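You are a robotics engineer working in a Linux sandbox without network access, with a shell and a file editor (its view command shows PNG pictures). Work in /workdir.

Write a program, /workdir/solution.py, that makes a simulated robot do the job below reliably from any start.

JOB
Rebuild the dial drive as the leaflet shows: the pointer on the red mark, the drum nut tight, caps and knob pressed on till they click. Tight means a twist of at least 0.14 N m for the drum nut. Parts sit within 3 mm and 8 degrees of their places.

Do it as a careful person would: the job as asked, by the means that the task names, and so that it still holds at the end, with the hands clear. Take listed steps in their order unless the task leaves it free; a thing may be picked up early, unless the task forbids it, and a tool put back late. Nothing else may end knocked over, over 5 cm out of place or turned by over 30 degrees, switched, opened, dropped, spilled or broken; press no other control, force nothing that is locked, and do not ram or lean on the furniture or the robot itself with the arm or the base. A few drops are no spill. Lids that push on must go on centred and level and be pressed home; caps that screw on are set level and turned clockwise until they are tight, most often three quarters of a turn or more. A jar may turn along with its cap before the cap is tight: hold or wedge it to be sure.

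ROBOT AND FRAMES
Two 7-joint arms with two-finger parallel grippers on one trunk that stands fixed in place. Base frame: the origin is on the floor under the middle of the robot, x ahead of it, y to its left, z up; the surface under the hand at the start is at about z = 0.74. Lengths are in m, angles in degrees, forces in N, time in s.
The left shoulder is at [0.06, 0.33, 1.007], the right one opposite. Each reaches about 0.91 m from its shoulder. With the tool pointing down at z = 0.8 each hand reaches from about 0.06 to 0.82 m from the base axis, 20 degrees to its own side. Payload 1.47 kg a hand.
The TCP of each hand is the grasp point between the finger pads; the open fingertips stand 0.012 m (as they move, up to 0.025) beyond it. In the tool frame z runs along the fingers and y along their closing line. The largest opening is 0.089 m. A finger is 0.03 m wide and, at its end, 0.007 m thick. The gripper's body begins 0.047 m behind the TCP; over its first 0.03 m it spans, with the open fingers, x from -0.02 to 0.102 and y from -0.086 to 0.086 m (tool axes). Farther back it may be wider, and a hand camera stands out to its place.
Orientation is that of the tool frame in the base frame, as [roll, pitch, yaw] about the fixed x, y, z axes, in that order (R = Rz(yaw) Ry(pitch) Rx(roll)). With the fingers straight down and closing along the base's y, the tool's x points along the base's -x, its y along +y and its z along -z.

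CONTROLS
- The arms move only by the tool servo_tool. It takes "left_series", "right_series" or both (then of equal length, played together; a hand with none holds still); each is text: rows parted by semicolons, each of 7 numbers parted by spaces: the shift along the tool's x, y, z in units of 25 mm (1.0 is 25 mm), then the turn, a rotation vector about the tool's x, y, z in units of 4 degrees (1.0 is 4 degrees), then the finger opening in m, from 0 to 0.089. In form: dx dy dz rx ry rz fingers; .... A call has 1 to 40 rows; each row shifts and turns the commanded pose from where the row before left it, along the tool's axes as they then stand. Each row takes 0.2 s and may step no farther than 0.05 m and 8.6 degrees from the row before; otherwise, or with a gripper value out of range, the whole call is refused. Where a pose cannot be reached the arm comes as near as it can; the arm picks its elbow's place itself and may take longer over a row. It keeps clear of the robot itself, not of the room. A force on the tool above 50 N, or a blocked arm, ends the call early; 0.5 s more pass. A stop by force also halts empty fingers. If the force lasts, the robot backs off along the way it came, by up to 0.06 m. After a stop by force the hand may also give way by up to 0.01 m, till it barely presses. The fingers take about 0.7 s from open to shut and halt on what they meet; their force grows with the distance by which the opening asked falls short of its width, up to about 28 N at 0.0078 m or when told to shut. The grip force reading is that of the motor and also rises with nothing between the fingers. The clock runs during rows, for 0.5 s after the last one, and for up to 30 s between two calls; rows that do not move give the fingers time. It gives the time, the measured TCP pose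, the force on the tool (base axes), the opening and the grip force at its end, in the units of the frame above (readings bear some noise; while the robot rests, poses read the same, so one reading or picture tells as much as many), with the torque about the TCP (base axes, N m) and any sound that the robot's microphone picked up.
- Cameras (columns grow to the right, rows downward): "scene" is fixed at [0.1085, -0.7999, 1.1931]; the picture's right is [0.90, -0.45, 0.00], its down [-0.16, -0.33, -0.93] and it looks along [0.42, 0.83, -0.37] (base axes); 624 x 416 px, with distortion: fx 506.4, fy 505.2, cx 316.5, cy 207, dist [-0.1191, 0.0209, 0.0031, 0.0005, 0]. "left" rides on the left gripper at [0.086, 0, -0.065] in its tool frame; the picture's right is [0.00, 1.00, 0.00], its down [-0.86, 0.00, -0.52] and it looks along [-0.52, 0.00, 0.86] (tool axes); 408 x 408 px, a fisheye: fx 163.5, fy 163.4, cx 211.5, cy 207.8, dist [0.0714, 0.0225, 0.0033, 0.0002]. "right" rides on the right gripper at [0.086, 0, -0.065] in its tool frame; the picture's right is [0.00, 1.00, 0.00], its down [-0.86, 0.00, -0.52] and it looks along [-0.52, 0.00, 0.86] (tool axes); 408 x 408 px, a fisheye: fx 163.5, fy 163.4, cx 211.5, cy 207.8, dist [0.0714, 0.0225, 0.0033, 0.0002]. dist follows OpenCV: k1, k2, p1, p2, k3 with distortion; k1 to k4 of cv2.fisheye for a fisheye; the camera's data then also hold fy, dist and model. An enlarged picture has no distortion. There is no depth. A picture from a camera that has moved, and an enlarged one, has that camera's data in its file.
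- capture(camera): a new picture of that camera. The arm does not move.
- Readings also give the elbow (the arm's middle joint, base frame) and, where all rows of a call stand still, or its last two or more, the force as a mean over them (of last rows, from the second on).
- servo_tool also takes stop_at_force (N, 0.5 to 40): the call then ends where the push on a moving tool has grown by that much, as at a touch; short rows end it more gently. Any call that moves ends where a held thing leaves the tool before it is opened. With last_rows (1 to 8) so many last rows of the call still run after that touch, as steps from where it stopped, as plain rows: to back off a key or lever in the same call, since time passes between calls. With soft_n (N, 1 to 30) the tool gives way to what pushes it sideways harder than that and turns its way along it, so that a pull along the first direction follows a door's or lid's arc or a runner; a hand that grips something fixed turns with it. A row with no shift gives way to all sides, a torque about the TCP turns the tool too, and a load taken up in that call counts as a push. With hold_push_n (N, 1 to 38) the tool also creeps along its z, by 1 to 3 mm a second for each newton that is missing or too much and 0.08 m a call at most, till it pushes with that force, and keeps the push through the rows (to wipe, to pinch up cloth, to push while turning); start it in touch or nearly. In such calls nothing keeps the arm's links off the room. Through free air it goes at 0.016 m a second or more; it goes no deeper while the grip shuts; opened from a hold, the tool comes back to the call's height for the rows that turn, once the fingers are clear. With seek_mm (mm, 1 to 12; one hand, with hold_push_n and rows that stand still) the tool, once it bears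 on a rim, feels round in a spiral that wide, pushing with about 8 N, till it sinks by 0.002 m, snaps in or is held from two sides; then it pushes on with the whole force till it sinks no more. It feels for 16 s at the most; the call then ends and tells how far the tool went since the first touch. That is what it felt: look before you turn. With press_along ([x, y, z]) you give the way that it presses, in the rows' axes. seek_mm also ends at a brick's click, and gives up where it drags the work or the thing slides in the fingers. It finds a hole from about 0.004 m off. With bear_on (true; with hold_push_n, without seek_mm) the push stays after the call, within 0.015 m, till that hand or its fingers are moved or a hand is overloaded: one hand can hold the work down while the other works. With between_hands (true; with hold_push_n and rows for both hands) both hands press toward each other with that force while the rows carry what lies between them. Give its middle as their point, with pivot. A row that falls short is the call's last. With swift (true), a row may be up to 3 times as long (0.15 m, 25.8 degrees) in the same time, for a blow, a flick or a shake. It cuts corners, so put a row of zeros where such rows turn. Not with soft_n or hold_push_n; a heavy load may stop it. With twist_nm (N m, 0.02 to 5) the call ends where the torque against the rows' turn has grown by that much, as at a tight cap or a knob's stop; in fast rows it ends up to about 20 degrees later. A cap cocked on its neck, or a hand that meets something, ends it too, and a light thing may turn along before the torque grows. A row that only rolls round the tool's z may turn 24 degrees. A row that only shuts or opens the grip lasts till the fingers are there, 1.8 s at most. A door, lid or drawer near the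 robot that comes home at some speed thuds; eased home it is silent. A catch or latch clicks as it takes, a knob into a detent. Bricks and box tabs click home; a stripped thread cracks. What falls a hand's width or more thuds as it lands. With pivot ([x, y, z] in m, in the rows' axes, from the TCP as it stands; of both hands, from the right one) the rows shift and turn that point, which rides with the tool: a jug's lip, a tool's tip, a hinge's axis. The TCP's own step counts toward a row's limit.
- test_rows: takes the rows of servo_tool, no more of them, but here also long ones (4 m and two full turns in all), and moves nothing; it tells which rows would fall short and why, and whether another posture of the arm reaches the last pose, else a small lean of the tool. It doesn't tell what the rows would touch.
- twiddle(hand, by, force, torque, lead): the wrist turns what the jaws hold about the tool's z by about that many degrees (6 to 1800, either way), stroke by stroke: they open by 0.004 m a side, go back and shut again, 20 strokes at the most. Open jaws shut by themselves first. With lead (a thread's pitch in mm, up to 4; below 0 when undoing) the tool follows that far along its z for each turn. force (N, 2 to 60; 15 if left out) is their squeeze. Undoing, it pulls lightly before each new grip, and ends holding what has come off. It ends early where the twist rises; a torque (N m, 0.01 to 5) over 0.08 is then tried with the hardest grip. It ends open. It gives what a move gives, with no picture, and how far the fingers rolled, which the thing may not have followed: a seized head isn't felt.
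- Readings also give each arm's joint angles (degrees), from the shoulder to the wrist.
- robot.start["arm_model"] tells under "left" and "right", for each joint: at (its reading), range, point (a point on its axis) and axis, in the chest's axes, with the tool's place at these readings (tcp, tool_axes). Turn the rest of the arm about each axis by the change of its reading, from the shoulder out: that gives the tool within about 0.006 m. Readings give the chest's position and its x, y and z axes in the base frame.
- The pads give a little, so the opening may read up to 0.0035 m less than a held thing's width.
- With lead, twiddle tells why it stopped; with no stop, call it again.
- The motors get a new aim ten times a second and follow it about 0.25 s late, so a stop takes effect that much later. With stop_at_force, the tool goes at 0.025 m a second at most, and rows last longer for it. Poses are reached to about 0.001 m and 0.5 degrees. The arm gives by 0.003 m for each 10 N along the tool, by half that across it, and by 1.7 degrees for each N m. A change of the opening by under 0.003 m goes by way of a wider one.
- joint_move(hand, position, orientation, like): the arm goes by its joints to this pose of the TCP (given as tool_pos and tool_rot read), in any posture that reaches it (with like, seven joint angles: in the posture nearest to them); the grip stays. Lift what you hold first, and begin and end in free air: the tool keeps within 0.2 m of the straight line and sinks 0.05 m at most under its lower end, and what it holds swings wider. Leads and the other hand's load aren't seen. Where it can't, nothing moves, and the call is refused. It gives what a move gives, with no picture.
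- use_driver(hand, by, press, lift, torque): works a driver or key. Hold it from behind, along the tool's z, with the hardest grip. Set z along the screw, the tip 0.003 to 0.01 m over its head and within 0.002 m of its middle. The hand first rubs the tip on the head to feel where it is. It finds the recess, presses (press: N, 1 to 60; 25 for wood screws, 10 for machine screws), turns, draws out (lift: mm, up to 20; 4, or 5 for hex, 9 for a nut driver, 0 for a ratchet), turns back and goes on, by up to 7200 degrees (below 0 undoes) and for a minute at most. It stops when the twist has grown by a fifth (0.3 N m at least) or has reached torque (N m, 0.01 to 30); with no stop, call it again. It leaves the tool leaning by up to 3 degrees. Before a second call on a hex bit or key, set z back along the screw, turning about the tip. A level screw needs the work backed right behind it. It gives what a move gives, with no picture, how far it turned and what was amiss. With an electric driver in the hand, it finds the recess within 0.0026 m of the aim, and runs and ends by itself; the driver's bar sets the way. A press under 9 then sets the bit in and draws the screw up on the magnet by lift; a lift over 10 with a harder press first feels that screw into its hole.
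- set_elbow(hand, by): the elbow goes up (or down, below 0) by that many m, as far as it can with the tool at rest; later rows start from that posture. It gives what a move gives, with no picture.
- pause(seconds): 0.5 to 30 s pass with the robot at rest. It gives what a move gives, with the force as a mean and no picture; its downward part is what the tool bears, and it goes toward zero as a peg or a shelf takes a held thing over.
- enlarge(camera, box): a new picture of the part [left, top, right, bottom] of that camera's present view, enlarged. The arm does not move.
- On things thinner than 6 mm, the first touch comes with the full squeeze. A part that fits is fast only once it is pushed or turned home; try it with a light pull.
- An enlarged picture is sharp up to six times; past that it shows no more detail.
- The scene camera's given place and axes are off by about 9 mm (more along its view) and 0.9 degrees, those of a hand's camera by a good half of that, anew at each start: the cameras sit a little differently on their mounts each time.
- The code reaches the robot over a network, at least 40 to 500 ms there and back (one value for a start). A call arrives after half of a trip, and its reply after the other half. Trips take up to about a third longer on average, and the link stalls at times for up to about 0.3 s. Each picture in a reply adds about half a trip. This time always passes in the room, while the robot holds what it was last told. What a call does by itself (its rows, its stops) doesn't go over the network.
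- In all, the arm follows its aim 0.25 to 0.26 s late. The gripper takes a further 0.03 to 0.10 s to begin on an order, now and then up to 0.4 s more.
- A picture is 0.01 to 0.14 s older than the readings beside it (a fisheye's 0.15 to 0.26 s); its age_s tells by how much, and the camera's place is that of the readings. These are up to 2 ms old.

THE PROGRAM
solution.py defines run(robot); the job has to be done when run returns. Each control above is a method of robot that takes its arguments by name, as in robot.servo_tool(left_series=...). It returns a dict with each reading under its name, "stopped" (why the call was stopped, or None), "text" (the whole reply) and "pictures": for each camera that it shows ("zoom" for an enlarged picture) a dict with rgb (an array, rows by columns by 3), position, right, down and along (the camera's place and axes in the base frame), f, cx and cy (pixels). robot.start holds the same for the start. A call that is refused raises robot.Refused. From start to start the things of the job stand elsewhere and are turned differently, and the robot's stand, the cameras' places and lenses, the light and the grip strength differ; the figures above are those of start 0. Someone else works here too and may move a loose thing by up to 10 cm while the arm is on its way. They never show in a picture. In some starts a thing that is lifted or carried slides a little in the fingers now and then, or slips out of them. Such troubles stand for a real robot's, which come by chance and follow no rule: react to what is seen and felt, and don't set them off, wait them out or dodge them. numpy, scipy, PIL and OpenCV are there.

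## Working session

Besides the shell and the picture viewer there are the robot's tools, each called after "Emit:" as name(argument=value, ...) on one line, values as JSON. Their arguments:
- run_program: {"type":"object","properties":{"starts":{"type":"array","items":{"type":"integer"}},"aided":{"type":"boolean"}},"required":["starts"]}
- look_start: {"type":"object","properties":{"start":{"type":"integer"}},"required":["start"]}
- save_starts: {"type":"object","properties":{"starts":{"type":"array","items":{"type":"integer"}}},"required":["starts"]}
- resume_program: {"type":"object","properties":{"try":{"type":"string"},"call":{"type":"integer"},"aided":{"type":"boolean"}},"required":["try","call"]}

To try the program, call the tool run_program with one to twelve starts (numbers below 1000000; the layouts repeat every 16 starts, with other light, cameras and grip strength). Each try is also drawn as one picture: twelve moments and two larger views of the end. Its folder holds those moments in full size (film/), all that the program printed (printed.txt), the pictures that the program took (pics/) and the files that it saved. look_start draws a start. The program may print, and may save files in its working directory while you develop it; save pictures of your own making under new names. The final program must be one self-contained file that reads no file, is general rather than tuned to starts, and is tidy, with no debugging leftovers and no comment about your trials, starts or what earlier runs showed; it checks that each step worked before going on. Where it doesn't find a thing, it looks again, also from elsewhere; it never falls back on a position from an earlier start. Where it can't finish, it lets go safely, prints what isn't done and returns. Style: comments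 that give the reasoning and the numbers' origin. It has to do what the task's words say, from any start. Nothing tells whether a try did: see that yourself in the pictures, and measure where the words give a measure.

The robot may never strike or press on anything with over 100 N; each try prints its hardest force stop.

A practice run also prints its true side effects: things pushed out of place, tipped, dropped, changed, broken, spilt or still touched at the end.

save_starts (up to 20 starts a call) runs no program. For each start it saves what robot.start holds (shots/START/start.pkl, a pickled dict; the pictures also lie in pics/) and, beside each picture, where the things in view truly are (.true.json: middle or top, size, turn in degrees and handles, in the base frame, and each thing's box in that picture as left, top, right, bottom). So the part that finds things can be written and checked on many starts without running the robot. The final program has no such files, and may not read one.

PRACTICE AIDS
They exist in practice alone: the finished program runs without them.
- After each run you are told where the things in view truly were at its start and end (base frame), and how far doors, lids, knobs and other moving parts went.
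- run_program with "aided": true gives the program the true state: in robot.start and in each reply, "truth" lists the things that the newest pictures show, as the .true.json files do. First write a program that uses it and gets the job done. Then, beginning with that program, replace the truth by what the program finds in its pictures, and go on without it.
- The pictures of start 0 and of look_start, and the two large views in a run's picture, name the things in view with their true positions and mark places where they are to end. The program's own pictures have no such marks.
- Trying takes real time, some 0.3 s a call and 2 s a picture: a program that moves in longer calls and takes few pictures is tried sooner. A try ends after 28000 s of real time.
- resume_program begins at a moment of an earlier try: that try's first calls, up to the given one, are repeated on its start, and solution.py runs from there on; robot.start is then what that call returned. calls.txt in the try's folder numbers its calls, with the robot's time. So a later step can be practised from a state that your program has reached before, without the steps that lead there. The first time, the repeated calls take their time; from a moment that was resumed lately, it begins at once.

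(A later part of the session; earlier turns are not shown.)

```bash
cd /workdir; cat dev/src/25_shapes.py dev/src/30_view.py dev/src/40_chassis.py
```

```text
# ---------------------------------------------------------------- shapes
# Sizes are given in mm.  A piece tells which points lie inside it, and which edges an eye would see.

SKIN = 0.15 * MM  # keeps a surface from hiding its own edges
EDGE_STEP = 1.3 * MM


def rod_edges(start, end, radii, eye):
    """The two outlines of a round rod whose radius goes from radii[0] to radii[1]."""
    count = max(1, round(np.linalg.norm(end - start) / EDGE_STEP))
    share = (np.arange(count)[:, None] + 0.5) / count
    side = unit(np.cross(end - start, eye - start))
    for sign in (-1, 1):
        a, b = start + sign * radii[0] * side, end + sign * radii[1] * side
        yield a + share * (b - a), np.tile(unit(b - a), (count, 1))


class Turned:
    """A body of revolution.  The outline lists (radius, height) from the bottom up; the circles are the
    edges that show well."""

    def __init__(self, outline, circles=(), at=(0, 0)):
        self.radii, self.heights = np.array(outline, float).T * MM
        self.circles, self.foot = np.array(circles, float) * MM, np.r_[at, 0] * MM
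        self.low = self.foot + (-self.radii.max(), -self.radii.max(), self.heights[0])
        self.high = self.foot + (self.radii.max(), self.radii.max(), self.heights[-1])

    def inside(self, points, skin=SKIN):
        x, y, z = np.moveaxis(points - self.foot, -1, 0)
        # Taking the narrower of two heights shrinks the flat shoulders as well as the sides.
        radius = np.minimum(*(np.interp(z + s, self.heights, self.radii, left=-1, right=-1) for s in (-skin, skin)))
        return np.hypot(x, y) < radius - skin

    def edges(self, eye):
        for radius, height in self.circles:
            angles = np.linspace(0, 2 * np.pi, max(16, round(2 * np.pi * radius / EDGE_STEP)), endpoint=False)
            cos, sin, zero = np.cos(angles), np.sin(angles), 0 * angles
            yield self.foot + np.c_[radius * cos, radius * sin, zero + height], np.c_[-sin, cos, zero]
        for k in np.flatnonzero(np.diff(self.heights) > 3 * MM):
            ends = self.foot + np.outer(self.heights[k:k + 2], UP)
            yield from rod_edges(*ends, self.radii[k:k + 2], eye)


class Block:
    """A box with rounded edges."""

    def __init__(self, low, high, rounding=0.3):
        self.low, self.high, self.rounding = np.array(low) * MM, np.array(high) * MM, rounding * MM

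    def inside(self, points, skin=SKIN):
        beyond = np.maximum(abs(points - (self.low + self.high) / 2) - (self.high - self.low) / 2 + self.rounding, 0)
        return (beyond ** 2).sum(-1) < (self.rounding - skin) ** 2

    def edges(self, eye):
        core = np.array([self.low + self.rounding, self.high - self.rounding])
        for axis in np.flatnonzero(core[1] - core[0] > 2 * MM):
            for sides in np.ndindex(2, 2):
                start, end = (core[np.insert(sides, axis, k), (0, 1, 2)] for k in (0, 1))
                outward = np.insert(2 * np.array(sides) - 1, axis, 0)
                for points, tangents in rod_edges(start, end, (self.rounding,) * 2, eye):
                    if ((points[0] - start) * outward).min() > -1e-7:  # the outline lies on the rounding
                        yield points, tangents


class Shape:
    def __init__(self, *pieces):
        self.pieces = pieces
        self.low = np.min([piece.low for piece in pieces], 0)
        self.high = np.max([piece.high for piece in pieces], 0)

    def inside(self, points, skin=SKIN):
        return np.any([piece.inside(points, skin) for piece in self.pieces], 0)

    def hides(self, points, eye):
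        """Which points (in the shape's frame) it hides from the eye."""
        hidden, share = crosses_box(eye, points, self.low, self.high)
        steps = np.r_[0, 0.7, 1.5:8:1.25, 8:60:2.5] * MM
        ways = eye - points[hidden]
        rays = (eye - ways * share[hidden, None])[:, None] + unit(ways)[:, None] * steps[:, None]
        hidden[hidden] = self.inside(rays).any(1)
        return hidden

    def edges(self, eye):
        """Points and tangents of the edges that the eye sees."""
        points, tangents = map(np.concatenate, zip(*(edge for piece in self.pieces for edge in piece.edges(eye))))
        # An edge seen end-on has no direction in the picture.
        seen = ~self.hides(points, eye) & (abs((unit(points - eye) * tangents).sum(1)) < 0.96)
        return points[seen], tangents[seen]

    def surface(self):
        """Points all over the surface, at most 1 mm apart."""
        points = []
        for piece in self.pieces:
            axes = [np.linspace(a, b, math.ceil((b - a) / (0.8 * MM)) + 1)
                    for a, b in zip(piece.low + 1e-5, piece.high - 1e-5)]
            grid = np.stack(np.meshgrid(*axes), -1)
            solid = piece.inside(grid, 0)
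            points.append(grid[solid & ~binary_erosion(solid)])
        return np.concatenate(points)


def crosses_box(eye, points, low, high):
    """Whether the lines of sight from the eye to the points pass through the box, and at what share of their
    length they are last in it."""
    way = points - eye
    way = np.where(abs(way) < 1e-9, 1e-9, way)
    a, b = (np.array(low) - eye) / way, (np.array(high) - eye) / way
    enter, leave = np.minimum(a, b).max(-1), np.maximum(a, b).min(-1)
    return (enter < leave) & (enter < 1) & (leave > 0), np.minimum(leave, 1)


# ---------------------------------------------------------------- pictures

class View:
    """An enlarged (so undistorted) picture of a hand camera."""

    def __init__(self, picture, arm):
        self.arm, self.hand, self.gap = arm, arm.pose, arm.gap
        self.rgb = picture["rgb"]
        self.f, self.middle = picture["f"], np.array([picture["cx"], picture["cy"]])
        self.given = shift(*picture["position"])
        axes = np.array([picture["right"], picture["down"], picture["along"]]).T
        self.given[:3, :3] = Rotation.from_matrix(axes).as_matrix()
        # Logarithms make an edge as strong in shadow as in glare; the 15 keeps grain in the dark down.
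        self.tone = gaussian_filter(np.log(self.rgb.astype(np.float32) + 15), (0.7, 0.7, 0))

    @property
    def pose(self):
        return self.given @ self.arm.mount

    @property
    def eye(self):
        return self.pose[:3, 3]

    def project(self, points, pose=None):
        local = apply(inv(self.pose if pose is None else pose), points)
        return self.middle + self.f * local[..., :2] / np.maximum(local[..., 2:], 1e-3)

    def holds(self, pixels, margin=3):
        return ((pixels > margin) & (pixels < np.array(self.rgb.shape[1::-1]) - 1 - margin)).all(-1)

    def sample(self, image, pixels):
        flat = pixels.reshape(-1, pixels.shape[-2], 2).astype(np.float32)
        values = cv2.remap(image, flat[..., 0], flat[..., 1], cv2.INTER_LINEAR, borderMode=cv2.BORDER_REPLICATE)
        return values.reshape(pixels.shape[:-1] + image.shape[2:])

    def redraw(self, grid):
        """The tones at a grid of points in space, smoothed to the grid's cell, and which of them are in sight."""
        pixels = self.project(grid)
        cell = np.median(np.linalg.norm(np.diff(pixels, axis=0), axis=-1))
        tone = cv2.GaussianBlur(self.tone, (0, 0), 0.35 * cell) if cell > 1.5 else self.tone
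        seen = self.sample(self.clear, pixels) > 0.99
        return self.sample(tone, pixels), seen & self.holds(pixels)

    def clear(self):
        """1 where the picture shows the room, 0 where it shows the hand."""
        rows, columns = self.rgb.shape[:2]
        pixels = np.dstack(np.meshgrid(np.arange(1.5, columns, 4), np.arange(1.5, rows, 4)))
        rays = np.dstack([(pixels - self.middle) / self.f, np.ones(pixels.shape[:2])])
        clear = (~self.behind_hand(apply(self.pose, rays))).astype(np.float32)
        return cv2.resize(cv2.erode(clear, np.ones((3, 3))), (columns, rows))

    def field(self):
        return edge_field(self.tone, 1.3)

    def behind_hand(self, points):
        """Which points the fingers or the gripper's body hide."""
        eye, points = apply(inv(self.hand), self.eye), apply(inv(self.hand), points)
        tip, side = fingertip(self.gap), self.gap / 2
        hidden = crosses_box(eye, points, (-0.04, -0.09, -0.2), (0.03, 0.09, -0.042))[0]
        for sign in (-1, 1):
            for thickness, end in ((0.009, tip + MM), (0.018, tip - 0.018), (0.045, tip - 0.045)):
                low, high = sorted((sign * (side - 0.5 * MM), sign * (side + thickness)))
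                hidden |= crosses_box(eye, points, (-0.0165, low, -0.06), (0.0165, high, end))[0]
        return hidden

    def sees(self, points, things=()):
        """Which points are in the picture, and behind neither the hand nor one of the things."""
        seen = self.holds(self.project(points)) & ~self.behind_hand(points)
        for thing in things:
            back = inv(thing.pose)
            seen &= ~thing.shape.hides(apply(back, points), apply(back, self.eye))
        return seen

    def across(self, points, tangents, pose=None):
        """Where edge points lie in the picture, and the edges' normals there."""
        pixels = self.project(points, pose)
        along = unit(self.project(points + 1e-4 * tangents, pose) - pixels)
        return pixels, np.stack([along[..., 1], -along[..., 0]], -1)

    def profiles(self, pixels, normals, reach):
        """Tones along each normal at half-pixel steps, averaged over 3 pixels along the edge."""
        steps = np.arange(-2 * reach - 3, 2 * reach + 4) / 2
        line = pixels[:, None] + normals[:, None] * steps[:, None]
        along = (normals[:, ::-1] * (1, -1))[:, None]
        return sum(self.sample(self.tone, line + k * along) for k in (-1, 0, 1)) / 3, steps[3:-3]


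def doubled(directions):
    """A direction in a picture with its angle doubled, so that opposite ones are alike and square ones opposed."""
    x, y = np.moveaxis(directions, -1, 0)
    return np.stack([x * x - y * y, 2 * x * y], -1)


def edge_field(tone, blur):
    """The doubled normals of a picture's edges, each edge worth up to 1 and spread by `blur` pixels.  Summed
    along an outline, edges that follow it add up while clutter cancels out."""
    dx, dy = (cv2.Sobel(tone, cv2.CV_32F, *order, scale=1 / 8) for order in ((1, 0), (0, 1)))
    crest = cv2.Canny((1000 * dx).astype(np.int16), (1000 * dy).astype(np.int16), 8, 14, L2gradient=True) > 0
    power = (dx * dx + dy * dy).mean(-1, keepdims=True)
    field = doubled(np.stack([dx, dy], -1)).mean(2) / (power + 0.02 ** 2) * crest[..., None]
    field = cv2.GaussianBlur(field, (0, 0), blur) * (2.5 * blur)
    return field / np.maximum(1, np.linalg.norm(field, axis=-1, keepdims=True))


def likeness(tone, colour):
    """1 where red / green and green / blue (as logarithms) lie within the colour's ranges, fading to 0."""
    ratios = tone[..., :2] - tone[..., 1:]
    low, high = np.array(colour, np.float32).T
    return np.clip(1 - np.maximum(low - ratios, ratios - high).max(-1) / 0.07, 0, 1)


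def flat_grid(frame, half, cell):
    """A grid of points in the frame's xy plane, round its origin."""
    x, y = (np.arange(-round(h / cell), round(h / cell) + 1) * cell for h in np.broadcast_to(half, 2))
    return apply(frame, np.dstack(np.meshgrid(x, y, [0.0])))


def peaks(response, steps, weights=1.0):
    """Place (finer than a step) and height of each row's best peak; the height is 0 where there is none."""
    inner = response[:, 1:-1]
    is_peak = (inner >= response[:, :-2]) & (inner > response[:, 2:])
    best = np.where(is_peak, (response * weights)[:, 1:-1], -np.inf).argmax(1) + 1
    rows = np.arange(len(best))
    before, height, after = (response[rows, best + k] for k in (-1, 0, 1))
    fine = np.clip(0.5 * (before - after) / np.minimum(before - 2 * height + after, -1e-9), -1, 1)
    return steps[best] + 0.5 * fine, np.where(is_peak.any(1), height, 0.0)


# ---------------------------------------------------------------- the chassis
# Its frame lies in the middle of the plate's top: x runs along the dial toward the high numbers, y toward
# the rail.  All sizes were measured by triangulation from twenty close pictures.

TABLE_Z = 0.74  # a first guess only; the calibration measures the real height
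BOARD_THICK, PLATE_THICK = 0.011, 0.020
BOARD_HALF = np.array([0.165, 0.28])
PLATE_HALF = np.array([0.130, 0.061])
DIAL_HALF_LENGTH, DIAL_Y = 0.088, (0.011, 0.035)
DIAL_MIDDLE = np.array([0.0, 0.023, 0.0])
RAIL_Y, RAIL_HEIGHT = 0.043, 0.012


class Post:
    def __init__(self, name, x, y, collar, seat, radius, top):
        """In mm: place, corner radius and height of the hexagonal collar, radius and height of the pin."""
        self.name, self.foot = name, np.array([x, y, 0]) * MM
        self.collar, self.seat, self.radius, self.top = collar * MM, seat * MM, radius * MM, top * MM
        self.piece = Turned([(collar, 0), (collar, seat), (radius, seat), (radius, top)], at=(x, y))


AXLES = [Post("axle at the dial's low end", -112, 43, 5.7, 6, 2, 22),
         Post("middle axle", 8, -9, 5.7, 6, 2, 22),
         Post("axle at the dial's high end", 112, 43, 5.7, 6, 2, 22)]
DRUM_SHAFT = Post("drum shaft", -62, -19, 10.2, 6, 3, 40)
DRIVE_SHAFT = Post("drive shaft", 72, -25, 9.2, 4, 3, 29)
POSTS = AXLES + [DRUM_SHAFT, DRIVE_SHAFT]
FITTINGS = Shape(Block((-88, 41.5, 0), (88, 44.5, 12)), *(post.piece for post in POSTS))  # the rail and the posts


def dial_marks():
    """Points and tangents of the black dial's border (clockwise) and of its white ticks (every 8 mm),
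    and which of them are ticks."""
    half, (near, far) = DIAL_HALF_LENGTH, DIAL_Y
    marks = []
    for x in np.linspace(-0.97, 0.97, 44) * half:
        marks += [(x, far, 1, 0, 0), (x, near, -1, 0, 0)]
    for y in np.linspace(near + 2 * MM, far - 2 * MM, 10):
        marks += [(-half, y, 0, 1, 0), (half, y, 0, -1, 0)]
    marks += [(x * MM, y * MM, 0, 1, 1) for x in range(-80, 81, 8) for y in (25.5, 28.2)]
    marks = np.array(marks)
    zero = np.zeros(len(marks))
    return np.c_[marks[:, :2], zero], np.c_[marks[:, 2:4], zero], marks[:, 4] > 0


DIAL_POINTS, DIAL_TANGENTS, DIAL_TICKS = dial_marks()
DIAL_ENDS = abs(DIAL_POINTS[:, 0]) == DIAL_HALF_LENGTH


def dial_marks_in_sight(view, chassis, things):
    """Which of the dial's marks are in the picture and not behind the hand, the fittings or these things."""
    points = apply(chassis, DIAL_POINTS)
    return view.sees(points, things) & ~FITTINGS.hides(DIAL_POINTS, apply(inv(chassis), view.eye))


def match_dial(view, chassis, wanted, reach, pose):
    """Find the wanted marks within `reach` pixels of where a camera at this pose would have them.
    Returns the numbers of the marks found, their pixels and their normals."""
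    pixels, normals = view.across(apply(chassis, DIAL_POINTS), DIAL_TANGENTS @ chassis[:3, :3].T, pose)
    tones, steps = view.profiles(pixels, normals, reach)
    light = tones[..., :2].mean(-1)
    border = light[:, 5:-1] - light[:, 1:-5]  # the brass outside is lighter than the dial
    tick = light[:, 3:-3] - np.maximum(light[:, :-6], light[:, 6:])
    offset, strength = peaks(np.where(DIAL_TICKS[:, None], tick, border), steps)
    good = np.flatnonzero(wanted & (strength > 0.08) & view.holds(pixels))
    return good, (pixels + normals * offset[:, None])[good], normals[good]


def dial_misfit(view, chassis, match, pose=None):
    marks, pixels, normals = match
    return ((view.project(apply(chassis, DIAL_POINTS[marks]), pose) - pixels) * normals).sum(1)


def dial_picture(x, y):
    """How the middle of the chassis looks from above at these places, as darkness and redness."""
    dial = (abs(x) < DIAL_HALF_LENGTH) & (y > DIAL_Y[0]) & (y < DIAL_Y[1])
    rail = (abs(x) < DIAL_HALF_LENGTH) & (abs(y - RAIL_Y) < 3 * MM)
    plate = (abs(x) < PLATE_HALF[0]) & (abs(y) < PLATE_HALF[1])
    return np.dstack([plate & ~dial & ~rail, dial]).astype(np.float32)


def search_dial(view, middle, span, yaws, cell):
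    """Try the chassis at these yaws within `span` of the middle, on the picture redrawn as from above.
    Returns the best correlation and its frame."""
    half = PLATE_HALF + 0.01
    model = dial_picture(*np.meshgrid(np.arange(-half[0], half[0], cell), np.arange(-half[1], half[1], cell)))
    model -= model.mean((0, 1))
    grid = np.dstack(np.meshgrid(np.arange(-half[0] - span, half[0] + span, cell),
                                 np.arange(-half[1] - span, half[1] + span, cell), [0.0]))
    red, green, blue = np.moveaxis(view.tone, -1, 0)
    brass = np.clip(np.minimum(3 * (red - green) + 0.6, 3 * (green - blue) - 0.9), 0, 1)
    brass = np.maximum(brass, view.rgb[..., :2].min(-1) > 245)  # glare bleaches the brass
    light = (red + green) / 2
    dark = np.clip(2 * (cv2.morphologyEx(light, cv2.MORPH_CLOSE, np.ones((61, 61))) - light), 0, 1) * (1 - brass)
    looks = np.dstack([brass, dark]).astype(np.float32)
    best = (-1.0, None)
    for yaw in yaws:
        frame = shift(*middle) @ turn_z(yaw)
        points = apply(frame, grid)
        pixels = view.project(points)
        above = view.sample(looks, pixels)
        above[~view.holds(pixels, 0)] = 0.3
        score = cv2.matchTemplate(above, model, cv2.TM_CCORR) / (model ** 2).sum()
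        row, column = np.unravel_index(score.argmax(), score.shape)
        if score[row, column] > best[0]:
            best = (float(score[row, column]), frame @ shift(column * cell - span, row * cell - span))
    return best


def lock_on_dial(view, chassis, things=(), rough=True):
    """Fit the camera's pose to the dial, from a guess good to 2 mm or, if rough, 4 mm.  Returns the marks that
    agree, or None."""
    six = np.zeros(6)
    stiffness = np.repeat([30.0, 15.0], 3)  # holds what a partly seen dial leaves open
    pixel = np.linalg.norm(view.eye - chassis[:3, 3]) / view.f
    in_sight = dial_marks_in_sight(view, chassis, things)
    # A far search would take one tick for the next, so it goes by the border alone.
    passes = [(round(4 * MM / pixel), in_sight & ~DIAL_TICKS)] * rough
    for reach, wanted in passes + [(round(2.5 * MM / pixel), in_sight), (3, in_sight), (2, in_sight)]:
        match = match_dial(view, chassis, wanted, reach, view.pose @ nudge(six))
        if len(match[0]) < 25:
            return None

        def misfit(six):
            return np.r_[dial_misfit(view, chassis, match, view.pose @ nudge(six)), stiffness * six]

        six = least_squares(misfit, six, loss="cauchy", f_scale=reach / 5, x_scale=MM, max_nfev=12).x
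    good = abs(misfit(six)[:-6]) < 0.6
    found = np.isin(np.arange(len(in_sight)), match[0][good])
    # The long borders would fit anywhere along the dial; only the ticks and the ends prove the place.
    for marks, least in [(DIAL_TICKS, 8), (in_sight, 25)] + [(DIAL_ENDS, 5)] * rough:
        if (found & marks).sum() < max(least, 0.65 * (in_sight & marks).sum()):
            return None
    return tuple(item[good] for item in match)


def find_dial(view, guess, span, things=(), rises=(0,)):
    """The dial in a close picture: a rough frame of the chassis and the marks, or None.  It is tried at each
    of the `rises` (mm) above the guess."""
    yaws = heading(guess[:3, 0]) + np.arange(-6, 6.1, 1.5)
    tries = [search_dial(view, guess[:3, 3] + rise * MM * UP, span, yaws, 1.5 * MM) for rise in rises]
    for _, frame in sorted(tries, key=lambda item: -item[0]):
        match = lock_on_dial(view, frame, things)
        if match:
            return frame, match
    return None


def place_chassis(view, chassis, match):
    """The chassis slid and turned on the board to suit the marks that a calibrated camera found."""
    def moved(x):
        return chassis @ nudge(np.r_[x[:2], 0, 0, 0, x[2]])

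    return moved(least_squares(lambda x: dial_misfit(view, moved(x), match), np.zeros(3), loss="soft_l1", x_scale=MM).x)


def find_red_mark(view, chassis):
    """Where along the dial the red mark lies, or None.  The mark is 6 mm wide."""
    along = np.arange(-DIAL_HALF_LENGTH, DIAL_HALF_LENGTH, 0.25 * MM)
    points = apply(chassis, np.c_[along, 0 * along + 0.027, 0 * along])
    tone = view.sample(view.tone, view.project(points))
    redness = np.convolve((tone[:, 0] - tone[:, 1]) * view.sees(points), np.hanning(33) / 16, "same")
    return along[redness.argmax()] if redness.max() > 0.5 else None


def calibrate(chassis, sightings):
    """Solve for the chassis and the cameras' mounts together, from (view, match) pairs.  The pictures differ
    in roll and lean, which tells a camera's error from the chassis's place."""
    arms = list({view.arm.side: view.arm for view, _ in sightings}.values())

    def unpack(x):
        return chassis @ nudge(np.r_[x[:3], 0, 0, x[3]]), dict(zip(arms, map(nudge, x[4:].reshape(-1, 6))))

    def misfit(x):
        frame, mounts = unpack(x)
        # A view's marks share its pose error, so each view counts alike however many it has.
        rows = [dial_misfit(view, frame, match, view.given @ mounts[view.arm]) * 10 / math.sqrt(len(match[0]))
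                for view, match in sightings]
        # The mounts are off by about 5 mm and 0.5 degrees, as the robot's description says.
        return np.concatenate(rows + [x[4:] / np.tile(np.repeat([5 * MM, 0.009], 3), len(arms))])

    start = np.concatenate([np.zeros(4)] + [np.r_[arm.mount[:3, 3], rotvec(arm.mount)] for arm in arms])
    frame, mounts = unpack(least_squares(misfit, start, loss="soft_l1", x_scale=MM).x)
    for arm, mount in mounts.items():
        arm.mount = mount
    return frame, [np.median(abs(dial_misfit(view, frame, match))) for view, match in sightings]
```

```bash
cd /workdir; cat dev/src/50_parts.py dev/src/60_bench.py
```

```text
# ---------------------------------------------------------------- the parts
# A part's frame lies in the middle of its underside, z up as it is fitted.  The sizes come from fitting
# these outlines to some two hundred close pictures.

class Kind(Shape):
    CELLS = 13  # cells of a template to the part's radius

    def __init__(self, name, *pieces, colour, reversible=False, shiny=False):
        super().__init__(*pieces)
        self.name, self.colour, self.reversible, self.shiny = name, colour, reversible, shiny
        self.round = isinstance(pieces[0], Turned)
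        self.height, self.width = self.high[2], self.high[0] - self.low[0]
        self.middle = np.array([0, 0, self.height / 2])
        self.radius = np.linalg.norm(self.surface - self.middle, axis=1).max()
        self.sample = self.surface[np.random.default_rng(0).choice(len(self.surface), 400, replace=False)]

    def likeness(self, tone):
        """How well the tones suit the part.  Where brass mirrors the lamp it is burnt out, to 225 or more."""
        burnt = tone[..., :2].min(-1) > math.log(220 + 15)
        return np.maximum(likeness(tone, self.colour), np.float32(0.7 * self.shiny) * burnt)

    def templates(self):
        """How the part looks from all sides, 15 degrees apart: its turns (in a camera's axes), and for each
        a flattened picture of its edges and one of its area."""
        size, cell, turns, edges, areas = 2 * self.CELLS + 1, self.radius / self.CELLS, [], [], []
        for polar in range(0, 91 if self.reversible else 181, 15):
            count = max(1, round(24 * math.sin(math.radians(polar))))
            for azimuth in np.arange(1 if self.round else count) * 360 / count:
                toward = turn_z(azimuth) @ turn_y(polar)
                points, tangents = self.edges(self.middle + 0.25 * toward[:3, 2])
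                spins = count if self.round else 20
                for spin in np.arange(spins) * 360 / spins:
                    turned = inv(toward @ turn_x(180) @ turn_z(spin))

                    def cells(points):
                        local = apply(turned, points - self.middle)
                        place = np.rint(local[:, :2] / (1 + local[:, 2:] / 0.25) / cell).astype(int) + self.CELLS
                        return np.clip(place, 0, size - 1) @ (1, size)

                    edge, area = np.zeros((size * size, 2), np.float32), np.zeros(size * size, np.float32)
                    np.add.at(edge, cells(points), -doubled(unit(apply(turned, tangents)[:, :2])) / len(points))
                    area[cells(self.sample)] = 1
                    turns.append(turned)
                    edges.append(edge.T.ravel())
                    areas.append(area / area.sum())
        return turns, np.array(edges), np.array(areas)


# The colours are ranges of log(red / green) and log(green / blue) that hold under warm and cold light.
PULLEY = Kind("pulley", Turned([(11.5, 0), (11.5, 2.6), (9.5, 2.6), (9.5, 6.4), (11.5, 6.4), (11.5, 9)],
                               [(3, 0), (11.5, 0), (11.5, 2.6), (11.5, 6.4), (11.5, 9), (3, 9)]),
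              colour=[(-0.05, 0.16), (-0.03, 0.3)], reversible=True)
CAP = Kind("cap", Turned([(6.45, 0), (6.45, 10.4), (5, 12)], [(3, 0), (6.45, 0), (6.45, 10.4), (5, 12)]),
           colour=[(0.33, 1.5), (-0.05, 0.33)])
POINTER = Kind("pointer", Block((-13, -8, 9.5), (13, 8, 17), 1.5), Block((-13, -8, 0), (13, -1.8, 9.5), 0.6),
               Block((-13, 1.8, 0), (13, 8, 9.5), 0.6), Block((-0.8, -27, 1.5), (0.8, -7, 3.7), 0.2),
               colour=[(0.25, 0.85), (0.38, 1.3)])
FLYWHEEL = Kind("flywheel", Turned([(23.95, 0), (23.95, 14)], [(4.2, 0), (23.95, 0), (23.95, 14), (4.2, 14)]),
                colour=[(-0.07, 0.12), (-0.04, 0.2)], reversible=True)
DRUM = Kind("drum", Turned([(28.9, 0), (28.9, 9), (11, 9), (11, 20)],
                           [(4.2, 0), (28.9, 0), (28.9, 9), (11, 9), (11, 20), (3.2, 20)]),
            colour=[(-0.14, 0.03), (-0.07, 0.15)])
KNOB = Kind("knob", Turned([(15.65, 0), (15.65, 18), (13.7, 20)], [(4.2, 0), (15.65, 0), (15.65, 18), (13.7, 20)]),
            colour=[(-0.1, 0.16), (-0.05, 0.25)])
NUT = Kind("nut", Turned([(7, 0), (7, 4), (10.8, 4), (10.8, 13)], [(3.3, 0), (7, 0), (10.8, 4), (10.8, 13), (3.3, 13)]),
           colour=[(-0.1, 0.4), (0.42, 1.2)], shiny=True)


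class Thing:
    def __init__(self, shape, pose):
        self.shape, self.pose = shape, pose
        self.flat = False  # whether it lies squarely on the ground
        self.views = []  # the close pictures in which it was checked

    @property
    def middle(self):
        return apply(self.pose, self.shape.middle)

    @property
    def top(self):
        return apply(self.pose, self.shape.sample)[:, 2].max()

    @property
    def standing(self):
        """Whether it lies flat, the way up that it is fitted."""
        return self.flat and (tilt(self.pose) < 1 or self.shape.reversible and tilt(self.pose) > 179)

    def turn_from(self, other):
        """Degrees between the two, not counting turns that leave the part as it is."""
        if not self.shape.round:
            return apart(self.pose, other.pose)[1]
        angle = tilt(inv(other.pose) @ self.pose)
        return min(angle, 180 - angle) if self.shape.reversible else angle

    def overlap(self, others):
        """The largest share of this thing's surface that lies within one of the others."""
        points = apply(self.pose, self.shape.sample)
        return max([other.shape.inside(apply(inv(other.pose), points)).mean() for other in others], default=0.0)

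    def edges(self, view, others):
        """Points and tangents (base frame) of the edges that the view should show."""
        points, tangents = self.shape.edges(apply(inv(self.pose), view.eye))
        points, tangents = apply(self.pose, points), tangents @ self.pose[:3, :3].T
        seen = view.sees(points, others)
        return points[seen], tangents[seen]

    def evidence(self, views, others=()):
        """How well the pictures bear the thing out: about 0.7 for a real one, below 0.4 by chance."""
        edge, colour = [], []
        for view in views:
            points, tangents = self.edges(view, others)
            body = apply(self.pose, self.shape.sample[:120])
            body = body[view.sees(body, others)]
            if len(points) > 20 and len(body) > 20:
                pixels, normals = view.across(points, tangents)
                edge.append((view.sample(view.field, pixels) * doubled(normals)).sum(1).mean())
                colour.append(self.shape.likeness(view.sample(view.tone, view.project(body))).mean())
        # Glare and mirrored green spoil a part of the colour.
        return np.mean(edge) * min(1, 0.3 + 1.2 * np.mean(colour)) if edge else 0.0


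def trace(view, points, tangents, reach):
    """Follow each edge point's normal to the nearest clear edge within `reach` (m).  Returns how far off that
    lies (m), how clear it is (0 to 1), and the direction in space in which the offset counts."""
    pixel = np.linalg.norm(points - view.eye, axis=1).mean() / view.f
    pixels, normals = view.across(points, tangents)
    tones, steps = view.profiles(pixels, normals, max(2, round(reach / pixel)))
    contrast = np.sqrt(((tones[:, 5:-1] - tones[:, 1:-5]) ** 2).mean(-1))
    # The root keeps a strong edge next door from taking over.
    offset, height = peaks(contrast, steps, np.exp(-(steps / steps[-1]) ** 2) / np.sqrt(contrast + 1e-6))
    ways = unit(np.cross(tangents, points - view.eye))
    gain = ((view.project(points + 1e-4 * ways) - pixels) * normals).sum(1) / 1e-4
    return offset / gain, height ** 2 / (height ** 2 + 0.05 ** 2), ways


FREE, FLAT = np.eye(6), np.eye(6)[[0, 1, 5]]


def fit(thing, views, others=(), freedom=FREE, reaches=(2.0, 1.4, 1.0, 0.7, 0.5, 0.5), stay=0.0):
    """Move the thing until its edges lie on those in the pictures.  The rows of `freedom` are the shifts and
    turns (base axes, about its middle) that it may make; `reaches` are in mm.  `stay` holds each of these moves
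    back as much as so many edge points would."""
    thing, moved, stay = Thing(thing.shape, thing.pose), np.zeros(len(freedom)), stay * np.ones(len(freedom))
    for reach in np.multiply(reaches, MM):
        rows, offsets, weights = [], [], []
        for view in views:
            points, tangents = thing.edges(view, others)
            if len(points) > 5:
                offset, clear, ways = trace(view, points, tangents, reach)
                rows.append(np.c_[ways, np.cross(points - thing.middle, ways)] @ freedom.T)
                offsets.append(offset)
                weights.append(clear * (view.f / np.linalg.norm(thing.middle - view.eye) / 5000) ** 2)
        if not rows:
            break
        rows, offsets, weights = map(np.concatenate, (rows, offsets, weights))
        damping = 0.05 * freedom @ np.diag([1, 1, 1] + [thing.shape.radius ** 2] * 3) @ freedom.T
        step = np.zeros(len(freedom))
        for _ in range(4):
            robust = weights / (1 + ((offsets - rows @ step) / (0.35 * reach)) ** 2)
            step = np.linalg.solve((rows.T * robust) @ rows + damping + np.diag(stay),
                                   (rows.T * robust) @ offsets - stay * moved)
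        moved += step
        thing.pose = shift(*thing.middle) @ nudge(step @ freedom) @ shift(*-thing.middle) @ thing.pose
    return thing


def guesses(kind, view, point, span, count):
    """The poses within `span` of the line of sight through the point that best match the templates."""
    cell, size = kind.radius / kind.CELLS, 2 * kind.CELLS + 1
    facing = shift(*point) @ pointing(point - view.eye)
    border = math.ceil(span / cell)
    tone, seen = view.redraw(flat_grid(facing, (kind.CELLS + border) * cell, cell / 2))
    field = (edge_field(tone, 1.5) * seen[..., None])[::2, ::2]
    colour = np.where(seen, kind.likeness(tone), np.float32(0.5))[::2, ::2]
    turns, edges, areas = kind.templates
    edge, area = (sliding_window_view(image, (size, size), (0, 1)).reshape((2 * border + 1) ** 2, -1) @ templates.T
                  for image, templates in ((field, edges), (colour, areas)))
    score = edge * (0.2 + area)
    found = []
    for k in np.argsort(-score.max(0)):
        row, column = np.subtract(divmod(score[:, k].argmax(), 2 * border + 1), border) * cell
        thing = Thing(kind, facing @ shift(column, row) @ turns[k] @ shift(*-kind.middle))
        if all(thing.turn_from(other) > 25 for other in found):
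            found.append(thing)
        if len(found) == count:
            break
    return found


# ---------------------------------------------------------------- the bench

GREEN = [(-0.4, -0.12), (0.15, 0.45)]
BOARD = Shape(Block((-165, -280, -11), (165, 280, 0)))
PLATE = Shape(Block((-130, -61, -20), (130, 61, 0)))


def find_board(views, chassis):
    """The green rectangle on which the chassis stands; its frame lies in its top, x away from the robot."""
    cell, best = 4 * MM, (-np.inf, None)
    middle = shift(*chassis[:3, 3] - PLATE_THICK * UP)
    grid = flat_grid(middle, 0.65, cell)
    green, looks = np.zeros(grid.shape[:2]), np.zeros(grid.shape[:2])
    for view in views:
        tone, seen = view.redraw(grid)
        green += (2 * likeness(tone, GREEN) - 1) * seen
        looks += seen
    green = (green / np.maximum(looks, 1)).astype(np.float32)
    for yaw in np.arange(-90, 90, 2.0):
        x, y, _ = np.moveaxis(abs(flat_grid(turn_z(-yaw), 0.36, cell)), -1, 0)
        beyond = np.maximum(x - BOARD_HALF[0], y - BOARD_HALF[1])
        score = cv2.matchTemplate(green, (np.sign(-beyond) * (abs(beyond) < 0.03)).astype(np.float32), cv2.TM_CCORR)
        row, column = np.subtract(np.unravel_index(score.argmax(), score.shape), len(score) // 2) * cell
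        if score.max() > best[0]:
            best = score.max(), middle @ shift(column, row) @ turn_z(yaw)
    return refine_board(best[1], views)


def refine_board(board, views):
    """The share of green along short lines across the outline tells how far out each edge really lies."""
    along = np.linspace(-0.95, 0.95, 60)
    rim = np.concatenate([np.c_[0 * along + sign, along][:, order] for sign in (-1, 1) for order in ((0, 1), (1, 0))])
    normals, rim = np.c_[np.trunc(rim), 0 * rim[:, 0]], np.c_[rim * BOARD_HALF, 0 * rim[:, 0]]
    for reach in (12 * MM, 5 * MM):
        rows = []
        for view in views:
            tone, seen = view.redraw(apply(board, rim + normals * np.linspace(-reach, reach, 25)[:, None, None]))
            green = likeness(tone, GREEN)
            good = seen.all(0) & (green[0] > 0.8) & (green[-1] < 0.2)
            rows.append(np.c_[normals[:, :2], np.cross(rim, normals)[:, 2], (2 * green.mean(0) - 1) * reach][good])
        rows = np.concatenate(rows)
        x, y, angle = least_squares(lambda move: np.r_[rows[:, :3] @ move - rows[:, 3], 0.01 * move], np.zeros(3),
                                    loss="cauchy", f_scale=MM).x
        board = board @ shift(x, y) @ turn_z(math.degrees(angle))
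    return board


class Bench:
    """What is known of the things on the table."""

    def __init__(self, chassis, board):
        self.chassis, self.board = chassis, board
        self.loose, self.fitted = [], []
        self.failed = []  # hand frames of grips that went wrong

    @property
    def table_z(self):
        return self.board[2, 3] - BOARD_THICK

    def things(self, but=None):
        fixed = [Thing(BOARD, self.board), Thing(PLATE, self.chassis), Thing(FITTINGS, self.chassis)]
        return fixed + [thing for thing in self.fitted + self.loose if thing is not but]

    def move_chassis(self, frame):
        for thing in self.fitted:
            thing.pose = frame @ inv(self.chassis) @ thing.pose
        self.chassis = frame

    def off_board(self, points):
        """How far the points lie outside the board's outline; below 0 inside it."""
        return (abs(apply(inv(self.board), points)[..., :2]) - BOARD_HALF).max(-1)

    def off_plate(self, points):
        return (abs(apply(inv(self.chassis), points)[..., :2]) - PLATE_HALF).max(-1)

    def ground(self, points, slack=0.0):
        """The height of the table, the board or the plate under the points."""
        return (self.table_z + BOARD_THICK * (self.off_board(points) < -slack)
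                + PLATE_THICK * (self.off_plate(points) < -slack))

    def gap_under(self, thing):
        """The air between the thing and the ground; below 0 where they overlap."""
        points = apply(thing.pose, thing.shape.surface[::5])
        return (points[:, 2] - self.ground(points, 2 * MM)).min()

    def lowered(self, thing, eye):
        """The thing moved along its line of sight until it touches the ground."""
        way = (thing.middle - eye) / (eye - thing.middle)[2]
        moved = (Thing(thing.shape, shift(*way * drop * MM) @ thing.pose) for drop in range(-30, 40, 2))
        return next((thing for thing in moved if self.gap_under(thing) < 0), thing)

    def laid_flat(self, thing):
        """The thing set squarely on the face that is most nearly down."""
        up = thing.pose[2, :3]
        if thing.shape.round and abs(up[2]) < 0.4:
            face = unit(up * (1, 1, 0))
        else:
            axis = 2 if thing.shape.round else abs(up).argmax()
            face = np.eye(3)[axis] * np.sign(up[axis])
        square = turn(unit(np.cross(face, up)), math.degrees(math.acos(min(1, face @ up))))
        pose = thing.pose @ shift(*thing.shape.middle) @ square @ shift(*-thing.shape.middle)
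        lowest = apply(pose, thing.shape.surface)[:, 2].min()
        return Thing(thing.shape, shift(z=self.ground(thing.middle) - lowest) @ pose)

    def recognise(self, kind, views, point, span, count=4, others=None, known=None):
        """The best explanation of the pictures by a part of this kind near the point: (evidence, thing).
        Lying flat is the rule, so a leaning pose has to explain them better by a margin."""
        others = self.things() if others is None else others
        wide = max(2.0, 0.12 * kind.radius / MM)
        reaches = (1.5 * wide, wide, 0.7 * wide, 1.0, 0.7, 0.5)
        tried, rated = [], []
        for view in views[-2:]:
            for guess in guesses(kind, view, point, span, count):
                guess = fit(self.lowered(guess, view.eye), [view], others, FREE, reaches[:3])
                tried.append(fit(self.lowered(guess, view.eye), views, others, FREE, reaches))
        flats = [self.lowered(thing, views[0].eye) if len(views) == 1 else thing for thing in tried]
        if known:
            tried.append(fit(known, views, others, FREE, reaches[2:]))
            flats += [Thing(kind, shift(x * MM, y * MM) @ known.pose) for x, y in ((0, 0), (2, 0), (-1, 2), (-1, -2))]
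        for thing in flats:
            flat = self.laid_flat(thing)
            if flat.turn_from(thing) < 40:
                flat = fit(flat, views, others, FLAT, reaches[1:])
                flat.flat = True
                rated.append((flat.evidence(views, others) - max(0.0, -self.gap_under(flat) - MM) / 0.05, flat))
        for thing in tried:
            gap = abs(self.gap_under(thing))
            if gap > 2 * MM or thing.turn_from(self.laid_flat(thing)) > 4 or not rated:
                allowed = 3 * MM + (abs(self.gap_under(known)) if known else 0)
                rated.append((thing.evidence(views, others) - 0.06 - max(0.0, gap - allowed) / 0.05, thing))
        return max(rated, key=lambda item: item[0])

    def spots(self, views, kinds, count):
        """For each kind, the places where the pictures show something compact of its size and colour."""
        grid = flat_grid(self.board @ shift(z=6 * MM), BOARD_HALF + 0.13, MM)
        found = {kind: [] for kind in kinds}
        for view in views:
            tone, seen = view.redraw(grid)
            field = edge_field(tone, 1.0) * seen[..., None]
            for kind in kinds:
                radius = round(kind.width / 2 / MM)
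                offsets = np.dstack(np.meshgrid(*[np.arange(-2 * radius, 2 * radius + 1)] * 2)).astype(np.float32)
                ring = np.exp(-((np.linalg.norm(offsets, axis=-1) / radius - 1.05) / 0.3) ** 2) / (6.3 * radius)
                ring = doubled(unit(offsets)) * ring[..., None]
                score = sum(cv2.filter2D(field[..., k], -1, ring[..., k]) for k in (0, 1))
                score *= 0.1 + cv2.blur(kind.likeness(tone) * seen, (radius, radius))
                for row, column in np.argwhere((score == maximum_filter(score, 2 * radius)) & (score > 0.15)):
                    found[kind].append((score[row, column], grid[row, column], view))
        for kind in kinds:
            kept = []
            for spot in sorted(found[kind], key=lambda spot: -spot[0]):
                if all(np.linalg.norm(spot[1] - other[1]) > 0.7 * kind.width for other in kept):
                    kept.append(spot)
            found[kind] = kept[:count]
        return found

    def finds(self, views, wanted):
        """The parts that these pictures seem to show, as (score, thing), the likeliest first.  `wanted` tells how
        many of each kind to expect."""
        rated = []
        for kind, spots in self.spots(views, list(wanted), 14).items():
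            sure = 0
            for _, point, view in spots:
                if sure < wanted[kind]:
                    # A second picture from another side tells a solid from a stain or a picture on the leaflet.
                    ball = point + kind.radius * np.r_[np.eye(3), -np.eye(3)]
                    also = [other for other in views if other is not view and other.sees(ball).all()]
                    evidence, thing = self.recognise(kind, [view] + also[:1], point, 0.6 * kind.radius + 6 * MM, 2)
                    if evidence > 0.22 and thing.overlap(self.things()[2:]) < 0.1:
                        # A chance fit is rarer on a big outline, and commoner on the chassis and round the board.
                        astray = max(0.0, self.off_board(thing.middle) - kind.radius)
                        doubt = min(3 * astray, 0.2) + 0.2 * (self.off_plate(thing.middle) < 0)
                        rated.append((evidence + 0.3 * kind.width - doubt, thing))
                        sure += evidence > 0.75
        return sorted(rated, key=lambda item: -item[0])
```

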